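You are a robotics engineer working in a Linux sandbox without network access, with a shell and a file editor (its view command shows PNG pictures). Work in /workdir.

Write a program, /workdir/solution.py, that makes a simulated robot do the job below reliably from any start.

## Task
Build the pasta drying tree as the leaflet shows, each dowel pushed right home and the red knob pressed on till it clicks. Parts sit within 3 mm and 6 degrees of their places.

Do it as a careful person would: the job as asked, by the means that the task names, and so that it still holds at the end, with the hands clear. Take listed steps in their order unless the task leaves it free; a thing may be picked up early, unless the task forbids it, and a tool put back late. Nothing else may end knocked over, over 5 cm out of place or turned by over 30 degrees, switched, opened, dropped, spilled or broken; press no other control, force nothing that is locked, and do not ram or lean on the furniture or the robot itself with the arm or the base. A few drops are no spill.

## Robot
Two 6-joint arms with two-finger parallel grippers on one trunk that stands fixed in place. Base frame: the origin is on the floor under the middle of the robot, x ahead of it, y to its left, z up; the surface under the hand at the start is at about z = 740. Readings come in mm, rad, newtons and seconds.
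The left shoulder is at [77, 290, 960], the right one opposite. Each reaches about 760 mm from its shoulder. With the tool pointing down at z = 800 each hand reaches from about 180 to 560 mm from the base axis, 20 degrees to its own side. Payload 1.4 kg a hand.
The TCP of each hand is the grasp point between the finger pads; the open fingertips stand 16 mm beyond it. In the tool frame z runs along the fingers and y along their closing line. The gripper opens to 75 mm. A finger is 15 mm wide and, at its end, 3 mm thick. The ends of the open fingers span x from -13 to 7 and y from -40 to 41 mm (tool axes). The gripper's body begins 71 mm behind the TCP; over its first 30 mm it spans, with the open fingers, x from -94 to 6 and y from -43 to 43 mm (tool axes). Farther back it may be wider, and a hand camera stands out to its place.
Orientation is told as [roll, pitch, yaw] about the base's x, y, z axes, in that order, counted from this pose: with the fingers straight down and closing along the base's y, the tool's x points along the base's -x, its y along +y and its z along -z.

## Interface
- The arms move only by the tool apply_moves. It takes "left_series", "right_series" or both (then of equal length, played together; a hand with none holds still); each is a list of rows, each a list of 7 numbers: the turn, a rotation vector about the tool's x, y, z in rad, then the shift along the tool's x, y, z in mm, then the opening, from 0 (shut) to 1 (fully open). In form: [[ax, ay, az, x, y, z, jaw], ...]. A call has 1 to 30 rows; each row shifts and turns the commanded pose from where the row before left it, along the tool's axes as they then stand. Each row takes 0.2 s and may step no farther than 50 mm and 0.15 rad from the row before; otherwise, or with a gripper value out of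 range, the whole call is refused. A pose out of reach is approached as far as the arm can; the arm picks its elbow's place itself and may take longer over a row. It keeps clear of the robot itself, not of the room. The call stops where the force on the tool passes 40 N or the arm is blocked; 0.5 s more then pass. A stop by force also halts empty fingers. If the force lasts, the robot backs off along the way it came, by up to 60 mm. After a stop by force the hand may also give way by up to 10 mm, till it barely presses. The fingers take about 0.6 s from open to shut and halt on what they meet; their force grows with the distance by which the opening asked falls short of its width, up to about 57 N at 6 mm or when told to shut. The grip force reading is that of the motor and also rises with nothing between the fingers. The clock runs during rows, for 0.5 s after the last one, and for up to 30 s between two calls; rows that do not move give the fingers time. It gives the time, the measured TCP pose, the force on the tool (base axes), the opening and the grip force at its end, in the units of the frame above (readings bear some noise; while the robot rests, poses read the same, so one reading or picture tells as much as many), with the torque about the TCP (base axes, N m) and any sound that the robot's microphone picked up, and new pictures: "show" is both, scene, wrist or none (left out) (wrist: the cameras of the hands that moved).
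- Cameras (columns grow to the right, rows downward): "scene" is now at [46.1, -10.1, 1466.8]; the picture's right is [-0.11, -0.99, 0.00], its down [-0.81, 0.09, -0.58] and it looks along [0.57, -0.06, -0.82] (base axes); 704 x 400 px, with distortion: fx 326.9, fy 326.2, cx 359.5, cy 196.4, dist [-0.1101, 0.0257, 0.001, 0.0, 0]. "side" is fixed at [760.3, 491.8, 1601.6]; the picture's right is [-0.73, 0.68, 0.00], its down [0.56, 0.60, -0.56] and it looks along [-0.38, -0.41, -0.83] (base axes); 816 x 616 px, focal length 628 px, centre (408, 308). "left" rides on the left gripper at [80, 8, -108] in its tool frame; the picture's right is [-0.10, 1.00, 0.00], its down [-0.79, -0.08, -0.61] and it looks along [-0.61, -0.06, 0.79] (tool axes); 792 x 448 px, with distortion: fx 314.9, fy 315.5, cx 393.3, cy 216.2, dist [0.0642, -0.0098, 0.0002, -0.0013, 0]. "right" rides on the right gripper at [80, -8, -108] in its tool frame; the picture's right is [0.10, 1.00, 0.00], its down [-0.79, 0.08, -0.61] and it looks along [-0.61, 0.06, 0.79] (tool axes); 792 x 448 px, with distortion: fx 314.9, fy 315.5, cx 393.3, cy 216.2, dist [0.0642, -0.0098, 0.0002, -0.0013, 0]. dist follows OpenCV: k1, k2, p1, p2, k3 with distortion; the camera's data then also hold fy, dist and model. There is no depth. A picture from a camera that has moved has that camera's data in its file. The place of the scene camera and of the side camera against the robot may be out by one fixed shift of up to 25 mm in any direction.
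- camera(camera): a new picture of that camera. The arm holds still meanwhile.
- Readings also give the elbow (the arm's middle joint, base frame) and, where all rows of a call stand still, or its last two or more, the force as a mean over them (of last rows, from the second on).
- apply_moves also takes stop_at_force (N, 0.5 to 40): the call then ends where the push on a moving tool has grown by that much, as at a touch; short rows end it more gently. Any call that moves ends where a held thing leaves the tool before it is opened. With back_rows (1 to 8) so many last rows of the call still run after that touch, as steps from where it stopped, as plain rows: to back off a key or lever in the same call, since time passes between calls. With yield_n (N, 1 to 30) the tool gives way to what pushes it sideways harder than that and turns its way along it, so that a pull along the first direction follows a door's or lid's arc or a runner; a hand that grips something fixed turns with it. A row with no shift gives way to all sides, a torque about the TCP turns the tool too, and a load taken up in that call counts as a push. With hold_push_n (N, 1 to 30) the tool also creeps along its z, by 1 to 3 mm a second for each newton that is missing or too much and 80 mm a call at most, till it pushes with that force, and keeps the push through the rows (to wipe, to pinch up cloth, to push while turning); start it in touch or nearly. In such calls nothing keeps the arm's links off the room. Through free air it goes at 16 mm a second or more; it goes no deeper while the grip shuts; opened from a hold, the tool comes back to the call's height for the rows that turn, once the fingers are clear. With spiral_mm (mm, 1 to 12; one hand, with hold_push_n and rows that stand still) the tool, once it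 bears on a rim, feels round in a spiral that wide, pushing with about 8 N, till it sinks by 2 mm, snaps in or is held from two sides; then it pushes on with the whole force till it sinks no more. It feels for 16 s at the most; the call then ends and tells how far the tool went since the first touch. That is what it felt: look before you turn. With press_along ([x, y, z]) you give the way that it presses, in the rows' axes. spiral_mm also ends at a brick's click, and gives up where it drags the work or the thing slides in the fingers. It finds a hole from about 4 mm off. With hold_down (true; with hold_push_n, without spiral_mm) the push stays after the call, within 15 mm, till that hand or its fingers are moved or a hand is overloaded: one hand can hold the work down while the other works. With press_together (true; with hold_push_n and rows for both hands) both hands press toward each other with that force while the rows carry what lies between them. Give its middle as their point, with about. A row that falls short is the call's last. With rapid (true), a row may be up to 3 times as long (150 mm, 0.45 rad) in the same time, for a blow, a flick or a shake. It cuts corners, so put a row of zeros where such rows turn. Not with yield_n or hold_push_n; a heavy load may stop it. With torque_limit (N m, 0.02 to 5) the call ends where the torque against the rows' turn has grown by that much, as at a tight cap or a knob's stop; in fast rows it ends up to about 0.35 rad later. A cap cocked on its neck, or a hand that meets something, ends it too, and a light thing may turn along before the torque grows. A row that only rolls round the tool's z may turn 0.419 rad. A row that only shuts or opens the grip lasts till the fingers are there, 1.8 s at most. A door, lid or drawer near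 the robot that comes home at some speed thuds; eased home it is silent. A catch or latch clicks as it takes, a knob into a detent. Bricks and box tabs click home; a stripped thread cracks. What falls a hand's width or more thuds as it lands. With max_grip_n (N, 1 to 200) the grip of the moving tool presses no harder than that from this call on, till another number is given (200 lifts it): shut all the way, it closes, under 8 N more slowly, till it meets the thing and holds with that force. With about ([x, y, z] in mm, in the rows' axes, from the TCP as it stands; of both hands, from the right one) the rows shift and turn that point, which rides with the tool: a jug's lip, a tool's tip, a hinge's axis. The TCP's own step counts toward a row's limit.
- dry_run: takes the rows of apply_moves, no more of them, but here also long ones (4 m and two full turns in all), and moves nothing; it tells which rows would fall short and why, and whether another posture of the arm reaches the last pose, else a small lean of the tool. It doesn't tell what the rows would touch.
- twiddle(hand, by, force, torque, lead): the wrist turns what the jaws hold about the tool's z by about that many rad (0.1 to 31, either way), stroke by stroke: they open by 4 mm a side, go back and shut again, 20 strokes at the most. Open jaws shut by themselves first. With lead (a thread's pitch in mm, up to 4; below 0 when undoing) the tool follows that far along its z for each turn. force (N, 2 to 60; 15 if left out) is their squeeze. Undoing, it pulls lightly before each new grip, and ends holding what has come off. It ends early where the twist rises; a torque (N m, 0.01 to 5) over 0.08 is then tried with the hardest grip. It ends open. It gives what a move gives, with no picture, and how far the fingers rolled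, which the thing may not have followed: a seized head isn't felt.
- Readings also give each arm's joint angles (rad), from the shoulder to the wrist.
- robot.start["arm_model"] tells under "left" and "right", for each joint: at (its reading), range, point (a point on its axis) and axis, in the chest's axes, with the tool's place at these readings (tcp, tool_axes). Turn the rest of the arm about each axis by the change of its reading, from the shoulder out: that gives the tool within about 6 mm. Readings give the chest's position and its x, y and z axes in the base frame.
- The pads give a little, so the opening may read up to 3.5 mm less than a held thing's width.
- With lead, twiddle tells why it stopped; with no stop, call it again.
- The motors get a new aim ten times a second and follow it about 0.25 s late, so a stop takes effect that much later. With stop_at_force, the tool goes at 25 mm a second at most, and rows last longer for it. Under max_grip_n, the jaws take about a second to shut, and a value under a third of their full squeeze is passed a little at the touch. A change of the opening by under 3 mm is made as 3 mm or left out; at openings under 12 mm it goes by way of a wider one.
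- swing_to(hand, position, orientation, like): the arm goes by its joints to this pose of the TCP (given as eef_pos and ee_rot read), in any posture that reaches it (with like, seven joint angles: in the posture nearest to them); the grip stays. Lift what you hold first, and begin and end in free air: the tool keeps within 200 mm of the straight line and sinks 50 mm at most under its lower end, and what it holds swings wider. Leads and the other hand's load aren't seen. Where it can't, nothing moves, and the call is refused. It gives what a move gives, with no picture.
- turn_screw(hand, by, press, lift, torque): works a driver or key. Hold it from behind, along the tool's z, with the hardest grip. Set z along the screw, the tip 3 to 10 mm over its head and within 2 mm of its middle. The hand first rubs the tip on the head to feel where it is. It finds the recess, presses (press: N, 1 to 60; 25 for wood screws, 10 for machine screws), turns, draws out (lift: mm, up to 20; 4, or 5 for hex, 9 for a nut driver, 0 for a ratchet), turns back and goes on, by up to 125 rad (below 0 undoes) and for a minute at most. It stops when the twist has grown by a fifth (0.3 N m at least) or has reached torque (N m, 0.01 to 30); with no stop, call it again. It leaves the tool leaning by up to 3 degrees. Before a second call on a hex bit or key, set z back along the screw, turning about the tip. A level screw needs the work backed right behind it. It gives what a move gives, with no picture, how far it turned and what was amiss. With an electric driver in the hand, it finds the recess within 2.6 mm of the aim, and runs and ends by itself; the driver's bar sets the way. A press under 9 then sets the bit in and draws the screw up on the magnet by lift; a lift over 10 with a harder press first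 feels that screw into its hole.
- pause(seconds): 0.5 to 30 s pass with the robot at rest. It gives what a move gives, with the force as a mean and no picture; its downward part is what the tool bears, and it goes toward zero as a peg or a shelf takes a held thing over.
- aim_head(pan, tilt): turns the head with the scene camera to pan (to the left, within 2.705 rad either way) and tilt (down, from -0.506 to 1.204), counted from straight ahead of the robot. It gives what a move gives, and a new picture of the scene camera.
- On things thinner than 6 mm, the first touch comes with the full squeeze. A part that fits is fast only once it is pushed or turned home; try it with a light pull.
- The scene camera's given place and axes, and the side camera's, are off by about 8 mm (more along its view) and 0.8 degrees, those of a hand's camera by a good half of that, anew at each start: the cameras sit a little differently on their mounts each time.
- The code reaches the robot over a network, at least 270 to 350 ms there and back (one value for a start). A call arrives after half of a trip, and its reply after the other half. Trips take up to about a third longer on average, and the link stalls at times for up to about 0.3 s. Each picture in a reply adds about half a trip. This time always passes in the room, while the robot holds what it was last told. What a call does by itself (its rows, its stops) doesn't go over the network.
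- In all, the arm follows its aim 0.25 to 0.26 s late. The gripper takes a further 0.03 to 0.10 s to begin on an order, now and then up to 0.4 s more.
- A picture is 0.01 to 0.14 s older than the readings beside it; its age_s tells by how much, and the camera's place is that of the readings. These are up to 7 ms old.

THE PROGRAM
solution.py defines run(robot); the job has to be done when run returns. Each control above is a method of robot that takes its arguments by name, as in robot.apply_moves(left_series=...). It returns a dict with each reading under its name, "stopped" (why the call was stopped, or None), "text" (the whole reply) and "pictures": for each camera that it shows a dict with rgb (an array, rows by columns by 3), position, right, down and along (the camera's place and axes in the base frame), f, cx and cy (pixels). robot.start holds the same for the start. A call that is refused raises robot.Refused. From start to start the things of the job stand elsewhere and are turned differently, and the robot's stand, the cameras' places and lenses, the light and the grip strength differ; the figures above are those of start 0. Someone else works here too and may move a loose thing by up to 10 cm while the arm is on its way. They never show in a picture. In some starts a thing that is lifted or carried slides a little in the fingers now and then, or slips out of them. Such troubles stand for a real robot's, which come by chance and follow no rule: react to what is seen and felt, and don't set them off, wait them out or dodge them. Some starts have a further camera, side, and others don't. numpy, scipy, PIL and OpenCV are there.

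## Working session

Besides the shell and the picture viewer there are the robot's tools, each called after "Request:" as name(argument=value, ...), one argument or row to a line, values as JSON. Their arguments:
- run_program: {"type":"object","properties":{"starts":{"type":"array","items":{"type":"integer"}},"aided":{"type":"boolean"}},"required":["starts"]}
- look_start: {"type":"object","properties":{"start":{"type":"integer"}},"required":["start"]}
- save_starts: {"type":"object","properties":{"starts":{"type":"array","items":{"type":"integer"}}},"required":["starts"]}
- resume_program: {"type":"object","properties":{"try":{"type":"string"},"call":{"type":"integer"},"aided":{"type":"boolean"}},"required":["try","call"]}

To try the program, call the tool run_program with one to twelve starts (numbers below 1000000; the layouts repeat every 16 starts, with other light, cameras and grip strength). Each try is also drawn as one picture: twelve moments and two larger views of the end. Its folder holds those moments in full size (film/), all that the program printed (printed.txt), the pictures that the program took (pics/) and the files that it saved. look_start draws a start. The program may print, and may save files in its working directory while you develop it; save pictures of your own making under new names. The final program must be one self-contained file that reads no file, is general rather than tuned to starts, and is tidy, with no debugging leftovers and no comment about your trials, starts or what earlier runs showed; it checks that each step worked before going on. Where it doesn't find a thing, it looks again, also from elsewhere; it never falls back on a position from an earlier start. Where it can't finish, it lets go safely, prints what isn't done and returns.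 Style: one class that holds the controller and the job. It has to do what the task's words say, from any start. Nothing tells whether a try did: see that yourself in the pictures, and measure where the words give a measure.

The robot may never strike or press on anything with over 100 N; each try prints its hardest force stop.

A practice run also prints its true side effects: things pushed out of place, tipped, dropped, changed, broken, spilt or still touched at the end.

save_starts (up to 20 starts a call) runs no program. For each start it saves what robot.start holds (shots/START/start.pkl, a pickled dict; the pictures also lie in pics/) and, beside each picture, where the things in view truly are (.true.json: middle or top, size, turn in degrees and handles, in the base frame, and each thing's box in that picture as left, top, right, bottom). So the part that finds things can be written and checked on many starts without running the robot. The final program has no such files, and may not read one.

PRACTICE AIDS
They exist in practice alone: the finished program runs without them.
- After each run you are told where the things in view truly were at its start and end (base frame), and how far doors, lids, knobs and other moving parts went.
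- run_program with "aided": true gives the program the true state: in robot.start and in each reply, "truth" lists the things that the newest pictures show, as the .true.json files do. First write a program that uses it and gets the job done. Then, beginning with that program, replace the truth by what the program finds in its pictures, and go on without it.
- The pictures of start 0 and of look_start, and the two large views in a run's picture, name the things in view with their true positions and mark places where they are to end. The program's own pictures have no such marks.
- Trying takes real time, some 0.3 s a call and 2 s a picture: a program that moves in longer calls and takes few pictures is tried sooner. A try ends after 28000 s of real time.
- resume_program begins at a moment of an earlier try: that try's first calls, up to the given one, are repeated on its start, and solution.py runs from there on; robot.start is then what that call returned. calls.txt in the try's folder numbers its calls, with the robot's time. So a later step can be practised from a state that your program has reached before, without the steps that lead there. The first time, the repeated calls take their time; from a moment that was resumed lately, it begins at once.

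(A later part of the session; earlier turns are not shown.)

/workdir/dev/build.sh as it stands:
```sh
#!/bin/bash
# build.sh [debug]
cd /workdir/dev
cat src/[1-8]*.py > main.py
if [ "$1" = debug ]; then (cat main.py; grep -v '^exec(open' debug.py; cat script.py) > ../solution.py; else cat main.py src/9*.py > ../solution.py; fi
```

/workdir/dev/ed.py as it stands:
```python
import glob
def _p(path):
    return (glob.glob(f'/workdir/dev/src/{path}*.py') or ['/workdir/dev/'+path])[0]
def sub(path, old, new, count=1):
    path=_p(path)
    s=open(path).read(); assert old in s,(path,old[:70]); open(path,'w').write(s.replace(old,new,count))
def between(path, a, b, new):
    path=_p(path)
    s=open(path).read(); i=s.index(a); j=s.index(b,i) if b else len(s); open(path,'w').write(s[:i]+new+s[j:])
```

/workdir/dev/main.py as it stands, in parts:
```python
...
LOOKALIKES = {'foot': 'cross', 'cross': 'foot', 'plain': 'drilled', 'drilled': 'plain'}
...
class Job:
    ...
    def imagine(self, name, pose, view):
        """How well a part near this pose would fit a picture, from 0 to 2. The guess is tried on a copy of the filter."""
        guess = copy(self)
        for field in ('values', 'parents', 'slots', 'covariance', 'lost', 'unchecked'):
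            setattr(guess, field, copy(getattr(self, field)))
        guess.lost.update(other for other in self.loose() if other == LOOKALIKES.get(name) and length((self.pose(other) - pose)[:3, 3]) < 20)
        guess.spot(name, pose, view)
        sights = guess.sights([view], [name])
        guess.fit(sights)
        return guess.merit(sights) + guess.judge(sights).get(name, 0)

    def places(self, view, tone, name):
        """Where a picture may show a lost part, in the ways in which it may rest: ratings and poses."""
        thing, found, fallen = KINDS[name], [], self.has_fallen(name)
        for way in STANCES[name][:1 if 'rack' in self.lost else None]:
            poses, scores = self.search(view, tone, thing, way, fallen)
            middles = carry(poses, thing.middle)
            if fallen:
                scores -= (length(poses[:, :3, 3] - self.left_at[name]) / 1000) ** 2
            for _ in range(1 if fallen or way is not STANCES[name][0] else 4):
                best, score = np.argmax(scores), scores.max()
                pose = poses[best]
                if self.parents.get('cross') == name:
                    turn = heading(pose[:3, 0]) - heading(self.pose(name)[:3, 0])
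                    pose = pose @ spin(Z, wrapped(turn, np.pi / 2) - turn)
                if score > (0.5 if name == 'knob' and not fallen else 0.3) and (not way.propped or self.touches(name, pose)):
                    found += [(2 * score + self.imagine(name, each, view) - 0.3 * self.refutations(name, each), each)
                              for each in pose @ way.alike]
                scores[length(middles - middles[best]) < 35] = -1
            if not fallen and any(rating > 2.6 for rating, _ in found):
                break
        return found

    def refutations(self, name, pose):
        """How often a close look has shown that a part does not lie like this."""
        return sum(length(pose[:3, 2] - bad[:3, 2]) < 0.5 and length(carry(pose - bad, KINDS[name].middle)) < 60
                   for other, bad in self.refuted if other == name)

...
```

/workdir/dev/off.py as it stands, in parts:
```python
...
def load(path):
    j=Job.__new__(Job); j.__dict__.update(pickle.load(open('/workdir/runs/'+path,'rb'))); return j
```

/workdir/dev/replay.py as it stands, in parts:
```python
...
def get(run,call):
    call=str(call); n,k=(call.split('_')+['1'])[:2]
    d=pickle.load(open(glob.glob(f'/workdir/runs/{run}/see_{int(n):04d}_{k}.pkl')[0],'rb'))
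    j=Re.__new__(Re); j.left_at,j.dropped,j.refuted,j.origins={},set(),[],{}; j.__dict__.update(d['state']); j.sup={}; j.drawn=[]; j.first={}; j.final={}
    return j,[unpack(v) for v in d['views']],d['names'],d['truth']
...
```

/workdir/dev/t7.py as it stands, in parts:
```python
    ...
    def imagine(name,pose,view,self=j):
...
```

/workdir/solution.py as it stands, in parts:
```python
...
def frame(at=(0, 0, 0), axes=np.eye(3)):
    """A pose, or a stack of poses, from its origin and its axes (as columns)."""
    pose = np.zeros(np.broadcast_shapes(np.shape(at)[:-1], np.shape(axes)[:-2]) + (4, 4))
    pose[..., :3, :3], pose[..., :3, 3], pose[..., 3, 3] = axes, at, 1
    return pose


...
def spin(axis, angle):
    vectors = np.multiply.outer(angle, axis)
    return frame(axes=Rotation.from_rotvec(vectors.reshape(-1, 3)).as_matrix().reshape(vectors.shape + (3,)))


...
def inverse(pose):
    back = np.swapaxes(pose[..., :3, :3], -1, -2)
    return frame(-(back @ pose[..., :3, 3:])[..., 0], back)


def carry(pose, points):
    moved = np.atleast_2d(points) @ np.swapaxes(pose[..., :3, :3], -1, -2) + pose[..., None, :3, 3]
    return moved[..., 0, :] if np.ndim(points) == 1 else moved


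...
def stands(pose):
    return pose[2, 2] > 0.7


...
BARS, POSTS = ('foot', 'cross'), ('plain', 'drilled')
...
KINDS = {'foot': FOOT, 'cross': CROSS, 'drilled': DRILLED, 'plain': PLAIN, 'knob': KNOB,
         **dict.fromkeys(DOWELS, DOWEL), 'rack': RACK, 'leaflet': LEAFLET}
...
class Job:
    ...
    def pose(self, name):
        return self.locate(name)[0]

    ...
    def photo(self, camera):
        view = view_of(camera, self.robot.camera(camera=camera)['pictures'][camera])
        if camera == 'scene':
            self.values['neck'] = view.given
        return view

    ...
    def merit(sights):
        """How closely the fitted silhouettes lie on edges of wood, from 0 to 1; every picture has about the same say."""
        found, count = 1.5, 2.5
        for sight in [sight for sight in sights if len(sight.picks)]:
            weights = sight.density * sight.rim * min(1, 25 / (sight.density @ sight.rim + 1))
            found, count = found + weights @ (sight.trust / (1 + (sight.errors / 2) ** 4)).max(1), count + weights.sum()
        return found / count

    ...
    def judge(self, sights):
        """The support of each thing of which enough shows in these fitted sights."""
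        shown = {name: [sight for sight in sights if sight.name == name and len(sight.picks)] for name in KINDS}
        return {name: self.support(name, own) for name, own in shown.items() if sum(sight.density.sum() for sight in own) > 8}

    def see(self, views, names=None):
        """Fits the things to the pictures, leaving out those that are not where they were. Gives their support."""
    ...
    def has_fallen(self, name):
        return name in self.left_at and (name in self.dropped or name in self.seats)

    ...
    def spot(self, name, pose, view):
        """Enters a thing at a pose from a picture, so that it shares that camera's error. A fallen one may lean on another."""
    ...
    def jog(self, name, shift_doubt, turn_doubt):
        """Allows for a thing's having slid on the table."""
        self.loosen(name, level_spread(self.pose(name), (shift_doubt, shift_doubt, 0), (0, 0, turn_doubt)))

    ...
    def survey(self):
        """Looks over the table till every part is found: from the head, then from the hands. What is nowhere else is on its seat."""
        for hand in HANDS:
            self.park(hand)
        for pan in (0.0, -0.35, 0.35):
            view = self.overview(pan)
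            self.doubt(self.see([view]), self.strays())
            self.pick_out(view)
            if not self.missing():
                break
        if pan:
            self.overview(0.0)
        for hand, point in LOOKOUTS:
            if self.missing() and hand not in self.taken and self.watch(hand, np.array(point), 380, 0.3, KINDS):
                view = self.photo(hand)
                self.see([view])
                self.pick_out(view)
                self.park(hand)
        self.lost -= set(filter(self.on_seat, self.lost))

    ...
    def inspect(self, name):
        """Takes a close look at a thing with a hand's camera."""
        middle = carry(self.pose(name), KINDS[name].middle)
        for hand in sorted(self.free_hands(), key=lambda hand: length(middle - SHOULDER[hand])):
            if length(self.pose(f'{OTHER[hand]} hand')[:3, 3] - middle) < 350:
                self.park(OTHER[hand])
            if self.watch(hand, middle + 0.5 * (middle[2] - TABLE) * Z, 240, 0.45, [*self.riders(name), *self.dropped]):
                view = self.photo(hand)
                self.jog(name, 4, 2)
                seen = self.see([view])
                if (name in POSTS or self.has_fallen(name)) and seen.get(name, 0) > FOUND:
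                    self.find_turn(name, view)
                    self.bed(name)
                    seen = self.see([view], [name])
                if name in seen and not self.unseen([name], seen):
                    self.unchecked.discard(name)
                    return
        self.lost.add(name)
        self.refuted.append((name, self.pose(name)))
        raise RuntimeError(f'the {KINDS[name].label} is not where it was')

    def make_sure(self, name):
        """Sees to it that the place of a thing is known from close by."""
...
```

```bash
cd /workdir/dev && cat debug.py replay.py script_run.py; sed -n 95,259p src/30_shapes.py; ls /workdir/runs | tail -50 | tr '\n' ' '
```

```text
import pickle, time, traceback, resource
np.set_printoptions(precision=2, suppress=True, linewidth=200)
TRUE = {'pegged foot bar': 'foot', 'cross bar': 'cross', 'plain post': 'plain', 'drilled post': 'drilled', 'top knob': 'knob'}


class Spy:
    def __init__(s, robot, job):
        s.robot, s.job, s.start, s.calls, s.Refused, s.pics = robot, job, robot.start, 0, robot.Refused, []
        s.truth, s.clock = robot.start.get('truth'), 0

    def __getattr__(s, name):
        def call(**k):
            r = getattr(s.robot, name)(**k)
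            s.calls += 1
            s.clock = r.get('clock', s.clock)
            if r.get('truth'):
                s.truth = r['truth']
            for cam, p in r.get('pictures', {}).items():
                s.pics.append((s.calls, cam))
                if False:
                    pickle.dump(dict(picture=p, truth=r.get('truth'), state=s.job.state()), open(f'pic_{s.job.base + s.calls:04d}_{cam}.pkl', 'wb'))
            if r.get('stopped') or any(w in r.get('text', '').lower() for w in ('sound', 'click', 'thud', 'heard', 'short')):
                s.job.note('TEXT', [l for l in r['text'].split('\n') if not l.startswith(('left_', 'right_', 'chest', 'head', 'clock', 'left joints', 'right joints'))])
            return r
        return call


class Debug(Job):
    def __init__(s, robot, path=None):
        s.file, s.base = open('notes.txt', 'w'), 0
        if path:
            s.robot = Spy(robot, s); s.restore('/workdir/runs/' + path)
        else:
            super().__init__(Spy(robot, s))

    def state(s):
        return {k: v for k, v in s.__dict__.items() if k not in ('robot', 'file', 'recover', 'steps')}

    def checkpoint(s, tag):
        if not hasattr(s, 'aim'): return
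        state = s.state(); state['base'] = s.base + s.robot.calls
        pickle.dump(state, open(f'state_{state["base"]:04d}.pkl', 'wb'))
        s.note('CHECKPOINT', tag)

    def restore(s, path):
        s.__dict__.update(pickle.load(open(path, 'rb')))

    def note(s, *a):
        print(f'[{s.base + s.robot.calls} {s.robot.clock:.0f}s]', *a, file=s.file, flush=True)

    def support(s, name, sights):
        v = s.sup[name] = super().support(name, sights)
        return v

    def see(s, views, names=None):
        t = time.time(); s.sup = {}
        n = s.base + s.robot.calls; s.count = s.count + 1 if s.__dict__.get('seen_at') == n else 1; s.seen_at = n
        packed = [{**vars(v), 'tone': None, 'image': cv2.imencode('.png', np.clip(v.image + 0.5, 0, 255).astype(np.uint8), [16, 1])[1]} for v in views]
        pickle.dump(dict(state=s.state(), views=packed, names=names, truth=s.robot.truth), open(f'see_{n:04d}_{s.count}.pkl', 'wb'))
        seen = super().see(views, names)
        s.note('see', ''.join(v.camera[0] for v in views), ' '.join(f'{n.replace("dowel ", "d")}={100*v:.0f}' for n, v in sorted(s.sup.items())),
               'MISSED' * any(v <= FOUND for v in seen.values()), *[n.replace('dowel ', 'd') for n in seen if seen[n] <= FOUND], f'{time.time() - t:.1f}s')
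        return seen

    def follow(s, names, *cameras):
        s.asked = names; before = {n: s.values[n] for n in names}
        missing = super().follow(names, *cameras); s.asked = None
        for n in names:
            d = twist_of(inverse(before[n]) @ s.values[n])
            if length(d * (1, 1, 1, 80, 80, 0)) > 5 and s.parents[n]:
                s.note('SLID', n, d[:3].round(1), np.degrees(d[3:]).round(1), f'{s.sup.get(n, -1):.2f}')
        return missing

    def refit(s, name, views):
        s.merits = []; t = time.time(); v = super().refit(name, views)
        s.note('refit', name, f'{v:.2f} merit', ' '.join(f'{100*m:.0f}' for m in s.merits), f'{time.time() - t:.1f}s')
        return v

    def merit(s, sights):
        s.__dict__.setdefault('merits', []).append(Job.merit(sights)); return s.merits[-1]

    def tow(s, name):
        s.note('TOW', name); super().tow(name); s.note('true', [t for t in s.robot.truth or [] if TRUE.get(t['name']) == name])

    def miss(s, name, base, place):
        m = super().miss(name, base, place)
        if name in DOWELS:
            R = (s.pose(base) @ place)[:3, :3]; U = np.c_[Z, np.cross(R[:, 2], Z), R[:, 2]].T @ R
        else:
            U = np.eye(3)
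        text = f'miss {name} {(U @ m[:3]).round(1)} {np.degrees(U @ m[3:]).round(1)}'
        if text != s.__dict__.get('said'):
            s.note(text); s.said = text
        return m

    def attempt(s, label, step):
        s.note('STEP', label); s.checkpoint(label); t = time.time()
        def traced(f):
            def g():
                try:
                    f()
                except Exception as e:
                    s.fails = s.__dict__.get('fails', 0) + 1
                    s.note('FAIL', label, repr(e), ' < '.join(f'{x.name}:{x.lineno}' for x in traceback.extract_tb(e.__traceback__)[:0:-1][:7]))
                    s.checkpoint('failed')
                    if s.fails > MAXFAIL or not isinstance(e, RuntimeError):
                        raise SystemExit
                    raise
            return g
        s.recover = traced(lambda: Job.recover(s))
        ok = super().attempt(label, traced(step))
        del s.recover
        s.note('DONE', label, ok, f'{time.time() - t:.0f}s real', f'{time.process_time():.0f}s cpu', f'{resource.getrusage(0).ru_maxrss // 1024}MB')
        return ok

    def take_hold(s, name, plan):
        g = plan.grip
        d = f'p{np.degrees(np.arcsin(-g[2,2])):.0f}@{g[2,3]:.0f}' if name in DOWELS else f'p{np.degrees(np.arccos(-g[2,2])):.0f} {g[:3,3].round()}'
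        s.note('GRIP', name, plan.hand, d, f'cost {plan.cost:.1f}')
        super().take_hold(name, plan)
        s.note('gap', s.gap[plan.hand])

    def lean(s, postures, point, forces):
        super().lean(postures, point, forces)
        if any(length(f) for f in forces.values()):
            s.note('lean', ' '.join(f'{h} {length(f):.0f} felt {s.force[h] @ unit(f + 1e-9):.0f} err {np.abs(s.aim[h] - s.joints[h]).max():.2f}' for h, f in forces.items()))

    def feel(s, name, base):
        z = super().feel(name, base)
        s.note('true', s.depth(name, base))
        return z

    def depth(s, name, base):
        T = s.robot.truth or []
        post = [t for t in T if t['name'] == 'drilled post']
        if name in DOWELS and post:
            mine = carry(s.pose(name), DOWEL.middle)
            d = min((t for t in T if t['name'] == 'dowel'), key=lambda t: length(t['centre'] - mine), default=None)
            return d and f"r {length((np.array(d['centre']) - post[0]['centre'])[:2]):.1f} tilt {d['tilt']} post {post[0]['centre']} {post[0]['tilt']}"
        return s.true(name, base)

    def true(s, name, base='foot'):
        T = {TRUE.get(t['name']): t for t in s.robot.truth or []}
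        if name in T and base in T:
            return f"{np.array(T[name]['centre']) - T[base]['centre']} z{T[name]['foot_top_z']} yaw{T[name]['yaw'] - T[base]['yaw']} tilt{T[name]['tilt']}"

    def errors(s):
        out = []
        for t in s.robot.truth or []:
            name = TRUE.get(t['name'])
            if name in s.things():
                P = s.pose(name); c = carry(P, np.array([0, 0, t['size'][2] / 2]))
                out.append(f"{name} {c - t['centre']} {wrapped(np.degrees(heading(P[:3, 0])) - t['yaw'], 360 if name == 'drilled' else 180):.1f} tilt{t['tilt']}")
        s.note('errors', ' | '.join(out))


exec(open('/workdir/dev/script.py').read())
"""replay.py RUN CALL[_k] ... : redoes a look with the present code and draws it to /tmp/m.png"""
import sys,glob,time
from off import *
class Re(Job):
    def fit(s,sights):
        super().fit(sights)
        for x in sights:
            if len(x.picks): x.hits=(x.trust/(1+(x.errors/2)**4)).max(1)>0.25
    def support(s,name,sights):
        v=s.sup[name]=super().support(name,sights); s.first.setdefault(name,[Box(view=x.view,pixels=x.line.pixels,hits=x.hits) for x in sights]); s.final[name]=[Box(view=x.view,pixels=x.line.pixels,hits=x.hits) for x in sights]; return v
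def unpack(v):
    v=Box(**v); v.image=cv2.imdecode(v.image,1).astype(np.float32)
    red,_,blue=np.moveaxis(np.log(v.image+15),-1,0); v.tone=red-blue+0.5*np.minimum(blue,4.3); return v
def get(run,call):
    call=str(call); n,k=(call.split('_')+['1'])[:2]
    d=pickle.load(open(glob.glob(f'/workdir/runs/{run}/see_{int(n):04d}_{k}.pkl')[0],'rb'))
    j=Re.__new__(Re); j.left_at,j.dropped,j.refuted,j.origins={},set(),[],{}; j.__dict__.update(d['state']); j.sup={}; j.drawn=[]; j.first={}; j.final={}
    return j,[unpack(v) for v in d['views']],d['names'],d['truth']
def draw(j,views,z=2):
    out=[]
    for view in views:
        im=cv2.resize(np.clip(view.image,0,255).astype(np.uint8),None,fx=z,fy=z,interpolation=cv2.INTER_CUBIC)
        for xs in j.final.values():
            for x in xs:
                if x.view is view:
                    for p,hit in zip(x.pixels,x.hits):
                        cv2.circle(im,tuple(int(v) for v in np.round(((p+0.5)*z-0.5)*16)),14,(0,255,0) if hit else (255,0,255),-1,cv2.LINE_AA,4)
        out.append(im if view.camera=='scene' else im[::-1,::-1])
    return out
def show(ims,cols=2,width=1740):
    w=width//cols; h=int(w*448/792); W=np.zeros((h*((len(ims)+cols-1)//cols),w*cols,3),np.uint8)
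    for k,im in enumerate(ims): W[h*(k//cols):h*(k//cols+1),w*(k%cols):w*(k%cols+1)]=cv2.resize(np.ascontiguousarray(im),(w,h),interpolation=cv2.INTER_AREA)
    cv2.imwrite('/tmp/m.png',W[...,::-1])
def misses(j):
    return ' | '.join(f"{n} {j.miss(n,(JOINS[n].base if n in JOINS else 'drilled'),j.seats[n])[:3].round(1)}" for n in j.seats if n in j.things())
if __name__=='__main__':
    ims=[]
    for call in sys.argv[2:]:
        j,views,names,truth=get(sys.argv[1],call); t=time.time()
        seen=j.see(views,names)
        print(call,f'{time.time()-t:.1f}s',' '.join(f'{n.replace("dowel ","d")}={100*v:.0f}' for n,v in sorted(j.sup.items())))
        ims+=draw(j,views)
    show(ims,2 if len(ims)>1 else 1,1740 if len(ims)>1 else 1400)
MAXFAIL = 5
RESUME = None
def run(robot):
    j = Debug(robot, RESUME and RESUME[0])
    if RESUME:
        label = RESUME[1].lstrip('!'); j.fails = 0
        steps = j.steps(); steps = steps[[l for l, _ in steps].index(label):]
        if RESUME[1][0] == '!':
            steps = [('recover', lambda: Job.recover(j))] + steps
        j.steps = lambda: steps
    try:
        j.run()
    except SystemExit:
        pass


def gripper_solids(gap):
    pieces = [slab(62, 102, -20, 20, -140, -90), slab(-80, -8, -36, 36, -210, -120), slab(-94, 6.4, -50, 50, -120, -61)]
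    for side in (-1, 1):
        pieces += [(np.array(a + b) + (0, gap / 2, 0)) * (1, side, 1) for a, b in zip(FINGER_SECTIONS, FINGER_SECTIONS[1:])]
    return [planes_of(piece) for piece in pieces]


def finger_marks(gap):
    rows = []
    for side in (-1, 1):
        for ends in FINGER_EDGES:
            a, b = (np.array(ends) + (0, gap / 2, 0)) * (1, side, 1)
            rows.append(mark_rows(np.linspace(a, b, 16), b - a, X))
    return shape([], marks=rows)


# Each part has its origin at the middle of the end that goes on first, and is pushed home against its z.
TABLE = 740.0
BAR_HEIGHT, PLAIN_HEIGHT, DRILLED_HEIGHT, KNOB_CENTRE = 30.0, 95.0, 165.0, 21.5
DOWEL_LENGTH, HOLE_DEPTH, RACK_HEIGHT = 190.0, 30.0, 21.0
NOTCHES = 5.0   # how far a dowel that lies askew may sink into the rails of its rest
FLIP = spin(Z, np.pi)
SPINS = spin(Z, np.arange(0, 360, 15) * DEGREE)
LAID = spin(Y, np.pi / 2) @ spin(Z, np.pi)   # takes z to x, and x up
MOUTHS = np.array([spin(Z, (k - 2) * np.pi / 4) @ shift(20, 0, 45 + 15 * k) @ LAID for k in range(8)])
MORTISE = spin(X, np.pi)
DOWEL_SEATS = MOUTHS @ shift(z=-HOLE_DEPTH)
KNOB_PROFILE = [(15.5 * np.cos(a), KNOB_CENTRE + 15.5 * np.sin(a)) for a in np.arange(-45, 90, 15) * DEGREE]

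FOOT = kind('foot bar', [slab(-140, -25.3, -25, 25, 0, 30), slab(25.3, 140, -25, 25, 0, 30),
                         slab(-25.3, 25.3, -25, 25, 0, 15), tenon(15, 56)],
            [slab(-140, 140, -25, 25, 0, 30), slab(-12, 12, -8, 8, 30, 56)])
CROSS = kind('cross bar', [carry(turn, piece) for turn in (frame(), FLIP) for piece in (
                 slab(-25, 25, 25.4, 140, 0, 30),
                 np.vstack([slab(-25, 25, 8.25, 25.4, 15, 29), slab(-25, 25, 9.25, 25.4, 30, 30)]),
                 np.vstack([slab(12.3, 25, -9.25, 9.25, 15, 29), slab(13.3, 25, -9.25, 9.25, 30, 30)]))],
             [slab(-25, 25, -140, 140, 0, 30)], pits=[shift(z=30)])
PLAIN = kind('plain post', [octagon(PLAIN_HEIGHT), tenon(PLAIN_HEIGHT, 121)],
             [slab(-19, 19, -19, 19, 0, 102), slab(-12, 12, -8, 8, 102, 121)], 2.0, pits=[MORTISE])
DRILLED = kind('drilled post', [octagon(DRILLED_HEIGHT), lathe([(5, DRILLED_HEIGHT), (5, 176), (4, 177)], 24)],
               [slab(-19, 19, -19, 19, 0, DRILLED_HEIGHT), slab(-5, 5, -5, 5, DRILLED_HEIGHT, 177)], 2.0,
               [rim_of(mouth) for mouth in MOUTHS], [MORTISE, *MOUTHS])
DOWEL = kind('dowel', [lathe([(3.5, 0), (5, 1.5), (5, DOWEL_LENGTH - 1.5), (3.5, DOWEL_LENGTH)], 24)],
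             [slab(-4.5, 4.5, -4.5, 4.5, 0, DOWEL_LENGTH)],
             twins=np.vstack([SPINS, shift(z=DOWEL_LENGTH) @ spin(X, np.pi) @ SPINS]))
KNOB = kind('knob', [lathe(KNOB_PROFILE, 32), lathe([(12.5, 0), (12.5, 11)], 32)], [slab(-13, 13, -13, 13, 4, 35)], twins=SPINS)
RACK = kind('dowel rest', [slab(-72, 72, -154, 154, 0, 6)], [slab(-72, 72, -154, 154, 0, 7), slab(-75, -57, -154, 154, 7, 25),
                                                           slab(57, 75, -154, 154, 7, 25)], 20.0, tracked=False)
LEAFLET = kind('leaflet', [slab(0, 4, -220, 220, 0, 310)], [slab(0, 40, -230, 230, 0, 315)], 20.0,
               tracked=False, lean=28 * DEGREE)
LINK_SOLIDS = [[planes_of(box)] for box in 2 * [slab(-50, 50, -50, 50, -40, 300)] + [slab(-92, 40, -38, 38, -40, 108)]]
PLATE_SOLIDS = [planes_of(slab(-1, 1, -1, 1, -1, 1) * ROBOT_PLATE[1])]
BARS, POSTS = ('foot', 'cross'), ('plain', 'drilled')
LOOKALIKES = {'foot': 'cross', 'cross': 'foot', 'plain': 'drilled', 'drilled': 'plain'}
DOWELS = [f'dowel {k + 1}' for k in range(8)]
KINDS = {'foot': FOOT, 'cross': CROSS, 'drilled': DRILLED, 'plain': PLAIN, 'knob': KNOB,
         **dict.fromkeys(DOWELS, DOWEL), 'rack': RACK, 'leaflet': LEAFLET}


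def stance(pose, turns, *alike, propped=False):
    """A way to rest: the turns (degrees) at which it is looked for, and the flips that leave the silhouette alike."""
    return Box(pose=pose, turns=np.arange(*turns) * DEGREE, alike=np.array([frame(), *alike]), propped=propped)


def on_edge(roll):
    """The cross bar, rolled about its length."""
    return shift(z=25 * np.sin(roll)) @ spin(Y, roll)


TOPPLED = shift(z=20) @ LAID
ROLLED = shift(z=12.4) @ spin(Y, -8.4 * DEGREE) @ LAID   # the knob on its side
FLAT, STANDING = stance(frame(), (0, 180, 4)), stance(frame(), (0, 90, 30))
ON_RACK = stance(shift(z=RACK_HEIGHT) @ LAID, (0, 180, 3))
# The ways in which each part is looked for, the usual one first.
STANCES = {'foot': [FLAT], 'knob': [STANDING],
           'cross': [FLAT, *(stance(on_edge(roll * DEGREE), (0, 360, 4), propped=True) for roll in (30, 60)),
                     stance(on_edge(np.pi / 2), (0, 180, 4), end_for_end(CROSS))],
           **{name: [STANDING, stance(TOPPLED, (0, 180, 4), end_for_end(KINDS[name]))] for name in POSTS}}
STAND_OFF, LIFT = 55.0, 40.0


def gaps_to_things(balls, layout):
    """How far sets of balls keep from each box round the things of a layout."""
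    return [gap_to_box(balls, pose @ centre, half) for name, pose in layout.items() for centre, half in KINDS[name].boxes]


def grips(points, pitches, yaws, widths, costs, base=frame(), weak=False, slack=24):
    """Poses of the hand on a part: the pads at each point, the hand tipped and turned by so many degrees."""
    poses = base @ frame(points) @ hand_down(pitches * DEGREE, yaws * DEGREE) @ shift(z=-5)
    return Box(poses=poses, widths=widths + 0 * costs, weak=weak + 0 * costs, costs=costs + 3.0 * weak,
               opening=min(FULL_GAP, np.max(widths) + slack))


def foot_grips():
    pitches, yaws = mesh(np.arange(-26, 56, 8), np.arange(0, 360, 90))
    return grips((0, 0, 46), pitches, yaws, np.where(yaws % 180, 24, 16), (pitches / 45) ** 2 + 0.2 * (yaws % 180 > 0))


def cross_grips():
    places, pitches, yaws = mesh((-115, -85, -60, -46, 46, 60, 85, 115), np.arange(-30, 51, 10), (90, 270))
    return grips(np.c_[0 * places, places, 0 * places + 18], pitches, yaws, 50, (places / 55) ** 2 + (pitches / 45) ** 2)


def edgewise_grips():
    """On the cross bar's top and bottom, from one side."""
    sides, places, pitches, yaws = mesh((-1, 1), (-60, -40, 40, 60), np.arange(-30, 51, 10), (90, 270))
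    turned = shift(z=15) @ spin(Y, sides * np.pi / 2)
    return grips(np.c_[0 * places, places, 0 * places + 14], pitches, yaws, 30, (places / 55) ** 2 + (pitches / 45) ** 2, turned)


def post_grips(height, depths=(16, 32, 48, 72), slack=24):
    """From above near the top; from the side, as for a post that lies, near the middle."""
    depths, pitches, yaws = mesh(depths, (-128, -108, -88, -72, *range(-32, 66, 8), 88), np.arange(0, 360, 45))
    costs = np.minimum(((pitches - 15) / 40) ** 2, 4) + np.abs(depths - np.where(np.abs(pitches) > 44, height / 2, 32)) / 60
    return grips(np.outer(height - depths, Z), pitches, yaws, 40, costs, slack=slack)


def knob_grips(lowest, highest):
    """Round the ball; with the fingers less far over it where the table is in their way."""
    pitches, backs = mesh(np.arange(lowest, highest + 1, 5), (0, 4))
    points = KNOB_CENTRE * Z - backs[:, None] * hand_down(pitches * DEGREE)[:, :3, 2]
    return grips(points, pitches, 0, 31, ((pitches - 20) / 40) ** 2 + 0.5 * backs)


def dowel_grips():
    places, heights, pitches = mesh((115, 125, 135, 175), (2, 9), np.arange(10, 51, 5))
    costs = ((pitches - 50) / 40) ** 2 + ((places - 135) / 40) ** 2 + 1.0 * (heights > 2)
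    return grips(np.c_[places, 0 * places, heights], pitches, 180, 10, costs, inverse(LAID), (heights > 2) | (pitches < 20))


def loose_dowel_grips():
    """Anywhere along a dowel, best at its middle."""
    places, heights, pitches = mesh((20, 55, 95, 135, 170), (2, 6, 9), np.arange(-30, 46, 15))
    costs = ((pitches - 10) / 40) ** 2 + ((places - 95) / 60) ** 2 + heights / 5
    return grips(np.c_[places, 0 * places, heights], pitches, 180, 10, costs, inverse(LAID), slack=16)


def steadying_grips(holes):
    """Grips on the drilled post level with one of these holes, from behind it and to one side."""
    holes, rises, pitches = mesh(holes, (0, 8), np.arange(36, 69, 8))
    costs = ((pitches - 68) / 30) ** 2 + 0.3 * (rises == 0)
    return grips(np.outer(MOUTHS[holes, 2, 3] + rises, Z), pitches, heading(MOUTHS[holes, :3, 2]) / DEGREE - 45, 40, costs)


GRIPS = {'foot': foot_grips(), 'cross': cross_grips(), 'plain': post_grips(PLAIN_HEIGHT), 'drilled': post_grips(DRILLED_HEIGHT),
         'knob': knob_grips(-40, 60), **dict.fromkeys(DOWELS, dowel_grips())}
# The grips that serve to move a part aside, also one that has fallen: the sets are tried in turn.
MOVING_GRIPS = {'foot': [GRIPS['foot']], 'cross': [GRIPS['cross'], edgewise_grips()],
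                'plain': [GRIPS['plain'], post_grips(PLAIN_HEIGHT, (8, 32, 58, 85), 14)],
                'drilled': [GRIPS['drilled'], post_grips(DRILLED_HEIGHT, (8, 40, 72, 100, 125, 150), 14)],
                'knob': [GRIPS['knob'], knob_grips(-100, 100)], **dict.fromkeys(DOWELS, [loose_dowel_grips()])}

# How the parts join: on what, in which of these seats, how deep, how close and how much too high to aim,
# the least force of the last push, and how much they wobble afterwards.
HALF_TURNS = np.array([frame(), FLIP])
JOINS = {'cross': Box(base='foot', seats=HALF_TURNS, depth=41.0, play=1.2, high=0.0, firm=8.0, wobble=0.3),
         'plain': Box(base='foot', seats=shift(z=BAR_HEIGHT) @ HALF_TURNS, depth=26.0, play=1.1, high=0.0, firm=8.0, wobble=1.0),
         'drilled': Box(base='plain', seats=shift(z=PLAIN_HEIGHT) @ HALF_TURNS, depth=26.0, play=1.1, high=0.0, firm=8.0, wobble=1.0),
         'knob': Box(base='drilled', seats=shift(z=DRILLED_HEIGHT) @ SPINS, depth=12.0, play=0.8, high=0.0, firm=8.0, wobble=0.3)}
DOWEL_JOINS = [Box(base='drilled', seats=seat @ SPINS, depth=HOLE_DEPTH, play=0.9, high=0.6, firm=19.0, wobble=0.4)
               for seat in DOWEL_SEATS]


044_start35 044_start37 044_start38 044_start39 044_start40 044_start41 044_start42 044_start43 044_start44 044_start46 045_start32 045_start33 045_start35 045_start37 045_start38 045_start39 045_start40 045_start41 045_start42 045_start43 045_start44 045_start46 046_start112 046_start113 046_start114 046_start115 046_start116 046_start117 046_start118 046_start119 046_start120 046_start121 046_start122 046_start123 047_start114 047_start120 047_start50 047_start51 047_start56 047_start57 047_start58 047_start60 047_start61 047_start66 047_start72 047_start82 048_start50 048_start51 048_start58 048_start82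 
```

```bash
cd /workdir/dev && export OMP_NUM_THREADS=1 && python3 - <<'E'
from ed import *
sub('55','''        """How well a part near this pose would fit a picture, from 0 to 2. The guess is tried on a copy of the filter."""''','''        """Tries a part near this pose on a copy of the filter: gives how well it fits a picture, from 0 to 2, and where."""''')
sub('55','''        return guess.merit(sights) + guess.judge(sights).get(name, 0)
''','''        eye, middle = self.pose(view.camera), carry(pose, KINDS[name].middle)
        ray = eye[:3, :3] @ carry(inverse(guess.pose(view.camera)) @ guess.pose(name), KINDS[name].middle)
        moved = np.clip(eye[:3, 3] + ray * (middle[2] - eye[2, 3]) / ray[2] - middle, -60, 60)
        return guess.merit(sights) + guess.judge(sights).get(name, 0), frame(moved) @ pose
''')
sub('55','''                    found += [(2 * score + self.imagine(name, each, view) - 0.3 * self.refutations(name, each), each)
                              for each in pose @ way.alike]
''','''                    for fit, place in (self.imagine(name, each, view) for each in pose @ way.alike):
                        found.append((2 * score + fit - 0.3 * self.refutations(name, place), place))
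''')
E
./build.sh; cp solution_v8.py ../solution.py
cat > ident.py <<'E'
"""close looks: own identity against the lookalike's"""
from replay import *
import os
def cases(pattern):
    for r in sorted(glob.glob('/workdir/runs/'+pattern)):
        fs=sorted(glob.glob(r+'/see_*_1.pkl'))[:150]; prev=None; done=set()
        for f in fs:
            st=pickle.load(open(f,'rb'))['state']
            if prev:
                for n in (prev[1]-st['unchecked'])&set(BARS+POSTS)-done: done.add(n); yield r.split('/')[-1],int(prev[0][-10:-6]),n
            prev=(f,set(st['unchecked']))
            if len(done)==4: break
if __name__=='__main__':
  for k,(run,call,name) in enumerate(cases(sys.argv[1])):
    if k%2!=int(sys.argv[2]): continue
    j,views,names,truth=get(run,call); view=views[0]; pose=j.pose(name)
    own=j.imagine(name,pose,view); rival=j.imagine(LOOKALIKES[name],pose@spin(Z,np.pi/2),view)
    print(run,call,view.camera,name,f'own {own[0]:.2f} rival {rival[0]:.2f} margin {own[0]-rival[0]:.2f}',flush=True)
E
(python3 ident.py '04[028]*' 0 > /tmp/r0.txt 2>&1 & python3 ident.py '04[028]*' 1 > /tmp/r1.txt 2>&1; wait); cat /tmp/r0.txt /tmp/r1.txt | sort -k4,4 -k10,10n | awk '{print $4,$1,$6,$8,$10}' | column -c 200
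```

```text
bash: column: command not found
```

```bash
cat /tmp/r0.txt /tmp/r1.txt | sort -k4,4 -k10,10n | awk '{printf "%s %s %s/%s=%s | ", $4,$1,$6,$8,$10; if (NR%4==0) print ""}'
```

```text
cross 048_start50 1.45/1.91=-0.46 | cross 048_start82 1.44/1.89=-0.45 | cross 040_start8 1.89/1.14=0.74 | cross 042_start8 1.88/1.14=0.74 | 
cross 042_start13 1.93/1.13=0.80 | cross 042_start4 1.87/1.06=0.81 | cross 048_start58 1.90/1.06=0.84 | cross 040_start10 1.81/0.92=0.89 | 
cross 040_start2 1.93/1.03=0.91 | cross 042_start10 1.82/0.91=0.91 | cross 040_start12 1.87/0.95=0.92 | cross 042_start2 1.92/0.99=0.94 | 
cross 040_start5 1.86/0.92=0.95 | cross 042_start7 1.86/0.90=0.96 | cross 040_start111 1.89/0.92=0.97 | cross 040_start11 1.89/0.90=0.99 | 
cross 040_start7 1.90/0.90=0.99 | cross 042_start5 1.86/0.88=0.99 | cross 042_start11 1.89/0.87=1.02 | cross 040_start0 1.94/0.91=1.03 | 
cross 042_start0 1.92/0.88=1.05 | cross 040_start1 1.86/0.80=1.06 | cross 042_start1 1.86/0.79=1.07 | cross 048_start51 1.88/0.80=1.08 | 
cross 040_start6 1.88/0.76=1.12 | cross 042_start3 1.94/0.82=1.12 | cross 040_start13 1.94/0.82=1.13 | cross 042_start6 1.92/0.78=1.14 | 
drilled 040_start11 1.74/1.28=0.45 | drilled 042_start11 1.74/1.29=0.45 | drilled 040_start0 1.88/1.36=0.52 | drilled 040_start111 1.89/1.34=0.55 | 
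drilled 042_start4 1.83/1.24=0.59 | drilled 048_start58 1.89/1.27=0.61 | drilled 040_start10 1.88/1.16=0.72 | drilled 042_start8 1.74/1.00=0.74 | 
drilled 042_start10 1.89/1.14=0.75 | drilled 042_start13 1.81/0.99=0.82 | drilled 040_start13 1.82/0.98=0.84 | drilled 042_start2 1.83/0.97=0.86 | 
drilled 048_start51 1.87/1.00=0.86 | drilled 040_start2 1.84/0.95=0.88 | drilled 040_start7 1.80/0.91=0.89 | drilled 040_start1 1.89/0.97=0.91 | 
drilled 040_start12 1.87/0.80=1.08 | drilled 040_start6 1.78/0.70=1.08 | drilled 040_start5 1.87/0.69=1.18 | drilled 042_start5 1.87/0.67=1.20 | 
foot 048_start82 1.08/1.87=-0.79 | foot 048_start50 1.20/1.58=-0.38 | foot 042_start4 1.94/1.69=0.25 | foot 040_start11 1.40/1.10=0.30 | 
foot 042_start11 1.43/1.12=0.32 | foot 042_start8 1.71/1.39=0.32 | foot 040_start13 1.91/1.47=0.44 | foot 042_start0 1.89/1.44=0.44 | 
foot 042_start3 1.91/1.44=0.46 | foot 040_start0 1.89/1.42=0.47 | foot 042_start6 1.92/1.45=0.47 | foot 040_start6 1.92/1.41=0.51 | 
foot 040_start8 1.71/1.19=0.52 | foot 042_start13 1.92/1.40=0.52 | foot 048_start51 1.79/1.25=0.54 | foot 040_start10 1.88/1.29=0.59 | 
foot 040_start5 1.90/1.31=0.60 | foot 042_start10 1.88/1.25=0.62 | foot 040_start1 1.63/1.00=0.63 | foot 042_start1 1.73/1.07=0.66 | 
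foot 048_start58 1.86/1.20=0.66 | foot 040_start111 1.89/1.22=0.67 | foot 040_start2 1.86/1.19=0.67 | foot 042_start5 1.90/1.22=0.68 | 
foot 042_start2 1.87/1.18=0.69 | foot 040_start7 1.93/1.19=0.74 | foot 040_start12 1.66/0.91=0.75 | foot 042_start7 1.90/1.14=0.76 | 
plain 048_start82 1.14/1.86=-0.72 | plain 048_start50 1.25/1.74=-0.49 | plain 040_start10 1.59/1.26=0.33 | plain 042_start10 1.72/1.30=0.42 | 
plain 048_start58 1.55/1.12=0.43 | plain 042_start8 1.57/1.13=0.45 | plain 048_start51 1.70/1.21=0.49 | plain 040_start12 1.46/0.94=0.51 | 
plain 042_start13 1.69/1.15=0.53 | plain 040_start11 1.52/0.98=0.54 | plain 042_start7 1.76/1.14=0.61 | plain 040_start13 1.84/1.21=0.63 | 
plain 040_start8 1.64/1.01=0.63 | plain 040_start7 1.77/1.11=0.66 | plain 040_start111 1.90/1.22=0.69 | plain 042_start11 1.61/0.92=0.70 | 
plain 040_start0 1.71/1.00=0.71 | plain 042_start2 1.64/0.92=0.72 | plain 040_start2 1.64/0.88=0.76 | plain 040_start5 1.76/0.95=0.81 | 
plain 040_start1 1.65/0.83=0.82 | plain 042_start5 1.83/0.98=0.84 | plain 042_start4 1.86/0.95=0.92 | plain 040_start6 1.76/0.63=1.13 | 
```

```bash
cd /workdir/dev && export OMP_NUM_THREADS=1 && python3 - <<'E'
from ed import *
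sub('70','''                view = self.photo(hand)
                self.jog(name, 4, 2)
''','''                view = self.photo(hand)
                self.check_identity(name, view)
                self.jog(name, 4, 2)
''')
sub('70','''        self.lost.add(name)
        self.refuted.append((name, self.pose(name)))
        raise RuntimeError(f'the {KINDS[name].label} is not where it was')

''','''        self.lost.update([name, *self.rivals(name)])
        self.refuted.append((name, self.pose(name)))
        raise RuntimeError(f'the {KINDS[name].label} is not where it was')

    def rivals(self, name):
        """The loose parts that may have been mixed up with this one, not having been seen from close by."""
        return [other for other in self.lost | self.unchecked
                if other == LOOKALIKES.get(name) and self.parents.get(other) is None and not self.has_fallen(name)]

    def check_identity(self, name, view):
        """Gives up the step if a close look shows that a part is really the one that looks like it."""
        for other in self.rivals(name) if stands(self.pose(name)) else []:
            fit, place = self.imagine(other, self.pose(name) @ spin(Z, np.pi / 2), view)
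            if fit > max(1.3, self.imagine(name, self.pose(name), view)[0] + 0.2):
                self.lost.add(name)
                self.spot(other, place, view)
                self.see([view], [other])
                raise RuntimeError(f'the {KINDS[other].label} was taken for the {KINDS[name].label}')

''')
E
./build.sh; cp solution_v8.py ../solution.py
(python3 first.py real 0 > /tmp/r0.txt 2>&1 & python3 first.py real 1 > /tmp/r1.txt 2>&1; wait) ; grep -A1 BAD /tmp/r0.txt /tmp/r1.txt; grep -c ok /tmp/r0.txt /tmp/r1.txt
```

```text
/tmp/r0.txt:BAD 040_start111 foot=100 cross=97 drilled=61 plain=95 knob=-100 11s knob lost 
/tmp/r0.txt-      foot@cross=2.75 foot@foot=3.44 foot@foot=3.18 foot@-=2.04 cross@-=3.32 cross@cross=3.33 cross@-=2.64 cross@foot=3.00 plain@plain=3.37 plain@-=2.95 plain@-=2.30 plain@drilled=2.27 drilled@drilled=2.73 drilled@plain=1.76 drilled@-=2.10 drilled@drilled=2.19
--
/tmp/r0.txt:BAD 042_start3 foot=100 cross=42 drilled=84 plain=88 knob=100 10s cross lost 
/tmp/r0.txt-      foot@foot=3.58 foot@cross=2.72 foot@foot=3.25 foot@cross=2.35 cross@cross=2.89 cross@foot=3.35 cross@foot=3.13 cross@cross=2.47 plain@-=3.07 plain@plain=3.32 plain@drilled=2.96 plain@-=2.12 drilled@drilled=3.38 drilled@drilled=2.80 drilled@drilled=2.76 drilled@plain=1.69 knob@knob=3.68
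--
/tmp/r1.txt:BAD 041_start3 foot=93 cross=42 drilled=86 plain=91 knob=100 11s cross lost 
/tmp/r1.txt-      foot@foot=3.52 foot@cross=2.71 foot@foot=3.27 foot@cross=2.34 cross@cross=2.87 cross@foot=3.37 cross@foot=3.06 cross@cross=2.48 plain@-=2.92 plain@plain=3.35 plain@drilled=2.97 plain@plain=2.74 drilled@drilled=3.40 drilled@drilled=2.81 drilled@drilled=2.79 drilled@plain=1.61 knob@knob=3.71
/tmp/r0.txt:18
/tmp/r1.txt:19
```

```bash
cd /workdir/dev && export OMP_NUM_THREADS=1 && (python3 first.py synth 0 60 2 > /tmp/s0.txt 2>&1 & python3 first.py synth 1 60 2 > /tmp/s1.txt 2>&1; wait) ; grep -h -A1 BAD /tmp/s0.txt /tmp/s1.txt | grep -v '^ok\|^--'; grep -c ok /tmp/s0.txt /tmp/s1.txt
```

```text
BAD 24 042_start0 foot=88 cross=97 drilled=81 plain=30 knob=100 8s plain off 313 
      foot@foot=3.59 foot@cross=2.99 foot@foot=3.02 foot@foot=2.98 cross@foot=3.57 cross@cross=3.39 cross@foot=2.99 cross@foot=2.93 plain@-=2.66 plain@drilled=3.06 plain@-=2.66 plain@-=2.08 drilled@drilled=3.57 drilled@drilled=3.14 drilled@drilled=3.08 drilled@drilled=2.84 knob@knob=3.71
BAD 36 048_start50 foot=50 cross=74 drilled=61 plain=81 knob=95 6s foot off 450 cross off 454 
      foot@cross=3.06 foot@foot=3.43 foot@cross=2.54 foot@foot=3.01 cross@cross=3.03 cross@foot=3.48 cross@foot=3.06 cross@cross=2.58 plain@plain=3.45 plain@-=2.56 plain@drilled=3.07 plain@plain=2.77 drilled@drilled=3.18 drilled@drilled=2.71 drilled@plain=1.77 drilled@-=1.61 knob@knob=3.56
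BAD 58 041_start2 foot=90 cross=88 drilled=84 plain=84 knob=100 7s dowels lost 
      foot@foot=3.59 foot@cross=2.95 foot@cross=2.71 foot@foot=3.10 cross@foot=3.58 cross@cross=3.40 cross@cross=3.05 cross@cross=3.03 plain@plain=3.45 plain@drilled=2.57 plain@-=2.45 plain@plain=2.64 drilled@drilled=3.47 drilled@plain=1.75 drilled@drilled=2.85 drilled@drilled=2.81 knob@knob=3.64
BAD 3 040_start11 foot=89 cross=86 drilled=83 plain=82 knob=-100 8s knob lost 
      foot@foot=3.63 foot@cross=2.88 foot@cross=2.65 foot@-=2.19 cross@foot=3.50 cross@cross=3.33 cross@cross=3.05 cross@cross=2.99 plain@plain=3.56 plain@knob=2.68 plain@drilled=2.83 plain@-=1.92 drilled@drilled=3.38 drilled@drilled=3.06 drilled@drilled=2.92 drilled@plain=1.75
BAD 7 040_start2 foot=82 cross=98 drilled=29 plain=87 knob=100 7s drilled lost 
      foot@foot=3.41 foot@cross=2.68 foot@foot=3.01 foot@foot=3.01 cross@foot=3.30 cross@cross=3.11 cross@foot=2.99 cross@foot=2.91 plain@plain=3.24 plain@drilled=2.86 plain@plain=2.84 plain@drilled=2.45 drilled@drilled=2.22 drilled@plain=1.91 drilled@-=2.12 drilled@-=1.53 knob@knob=3.56
BAD 31 042_start4 foot=73 cross=89 drilled=59 plain=26 knob=100 7s plain off 413 
      foot@foot=3.35 foot@cross=2.90 foot@foot=2.96 foot@foot=2.90 cross@foot=3.29 cross@cross=3.24 cross@foot=2.96 cross@foot=2.26 plain@-=2.68 plain@drilled=2.64 plain@plain=2.63 plain@-=1.66 drilled@drilled=3.19 drilled@drilled=2.55 drilled@plain=2.02 drilled@drilled=2.14 knob@knob=3.78
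BAD 49 040_start6 foot=97 cross=94 drilled=80 plain=79 knob=-100 9s knob lost 
      foot@cross=3.23 foot@foot=3.44 foot@cross=2.78 foot@foot=3.18 cross@cross=3.52 cross@foot=3.24 cross@foot=2.98 cross@foot=2.90 plain@plain=3.38 plain@knob=2.43 plain@drilled=3.01 plain@knob=1.95 drilled@drilled=3.49 drilled@drilled=2.98 drilled@plain=1.74 drilled@drilled=2.83
/tmp/s0.txt:27
/tmp/s1.txt:26
```

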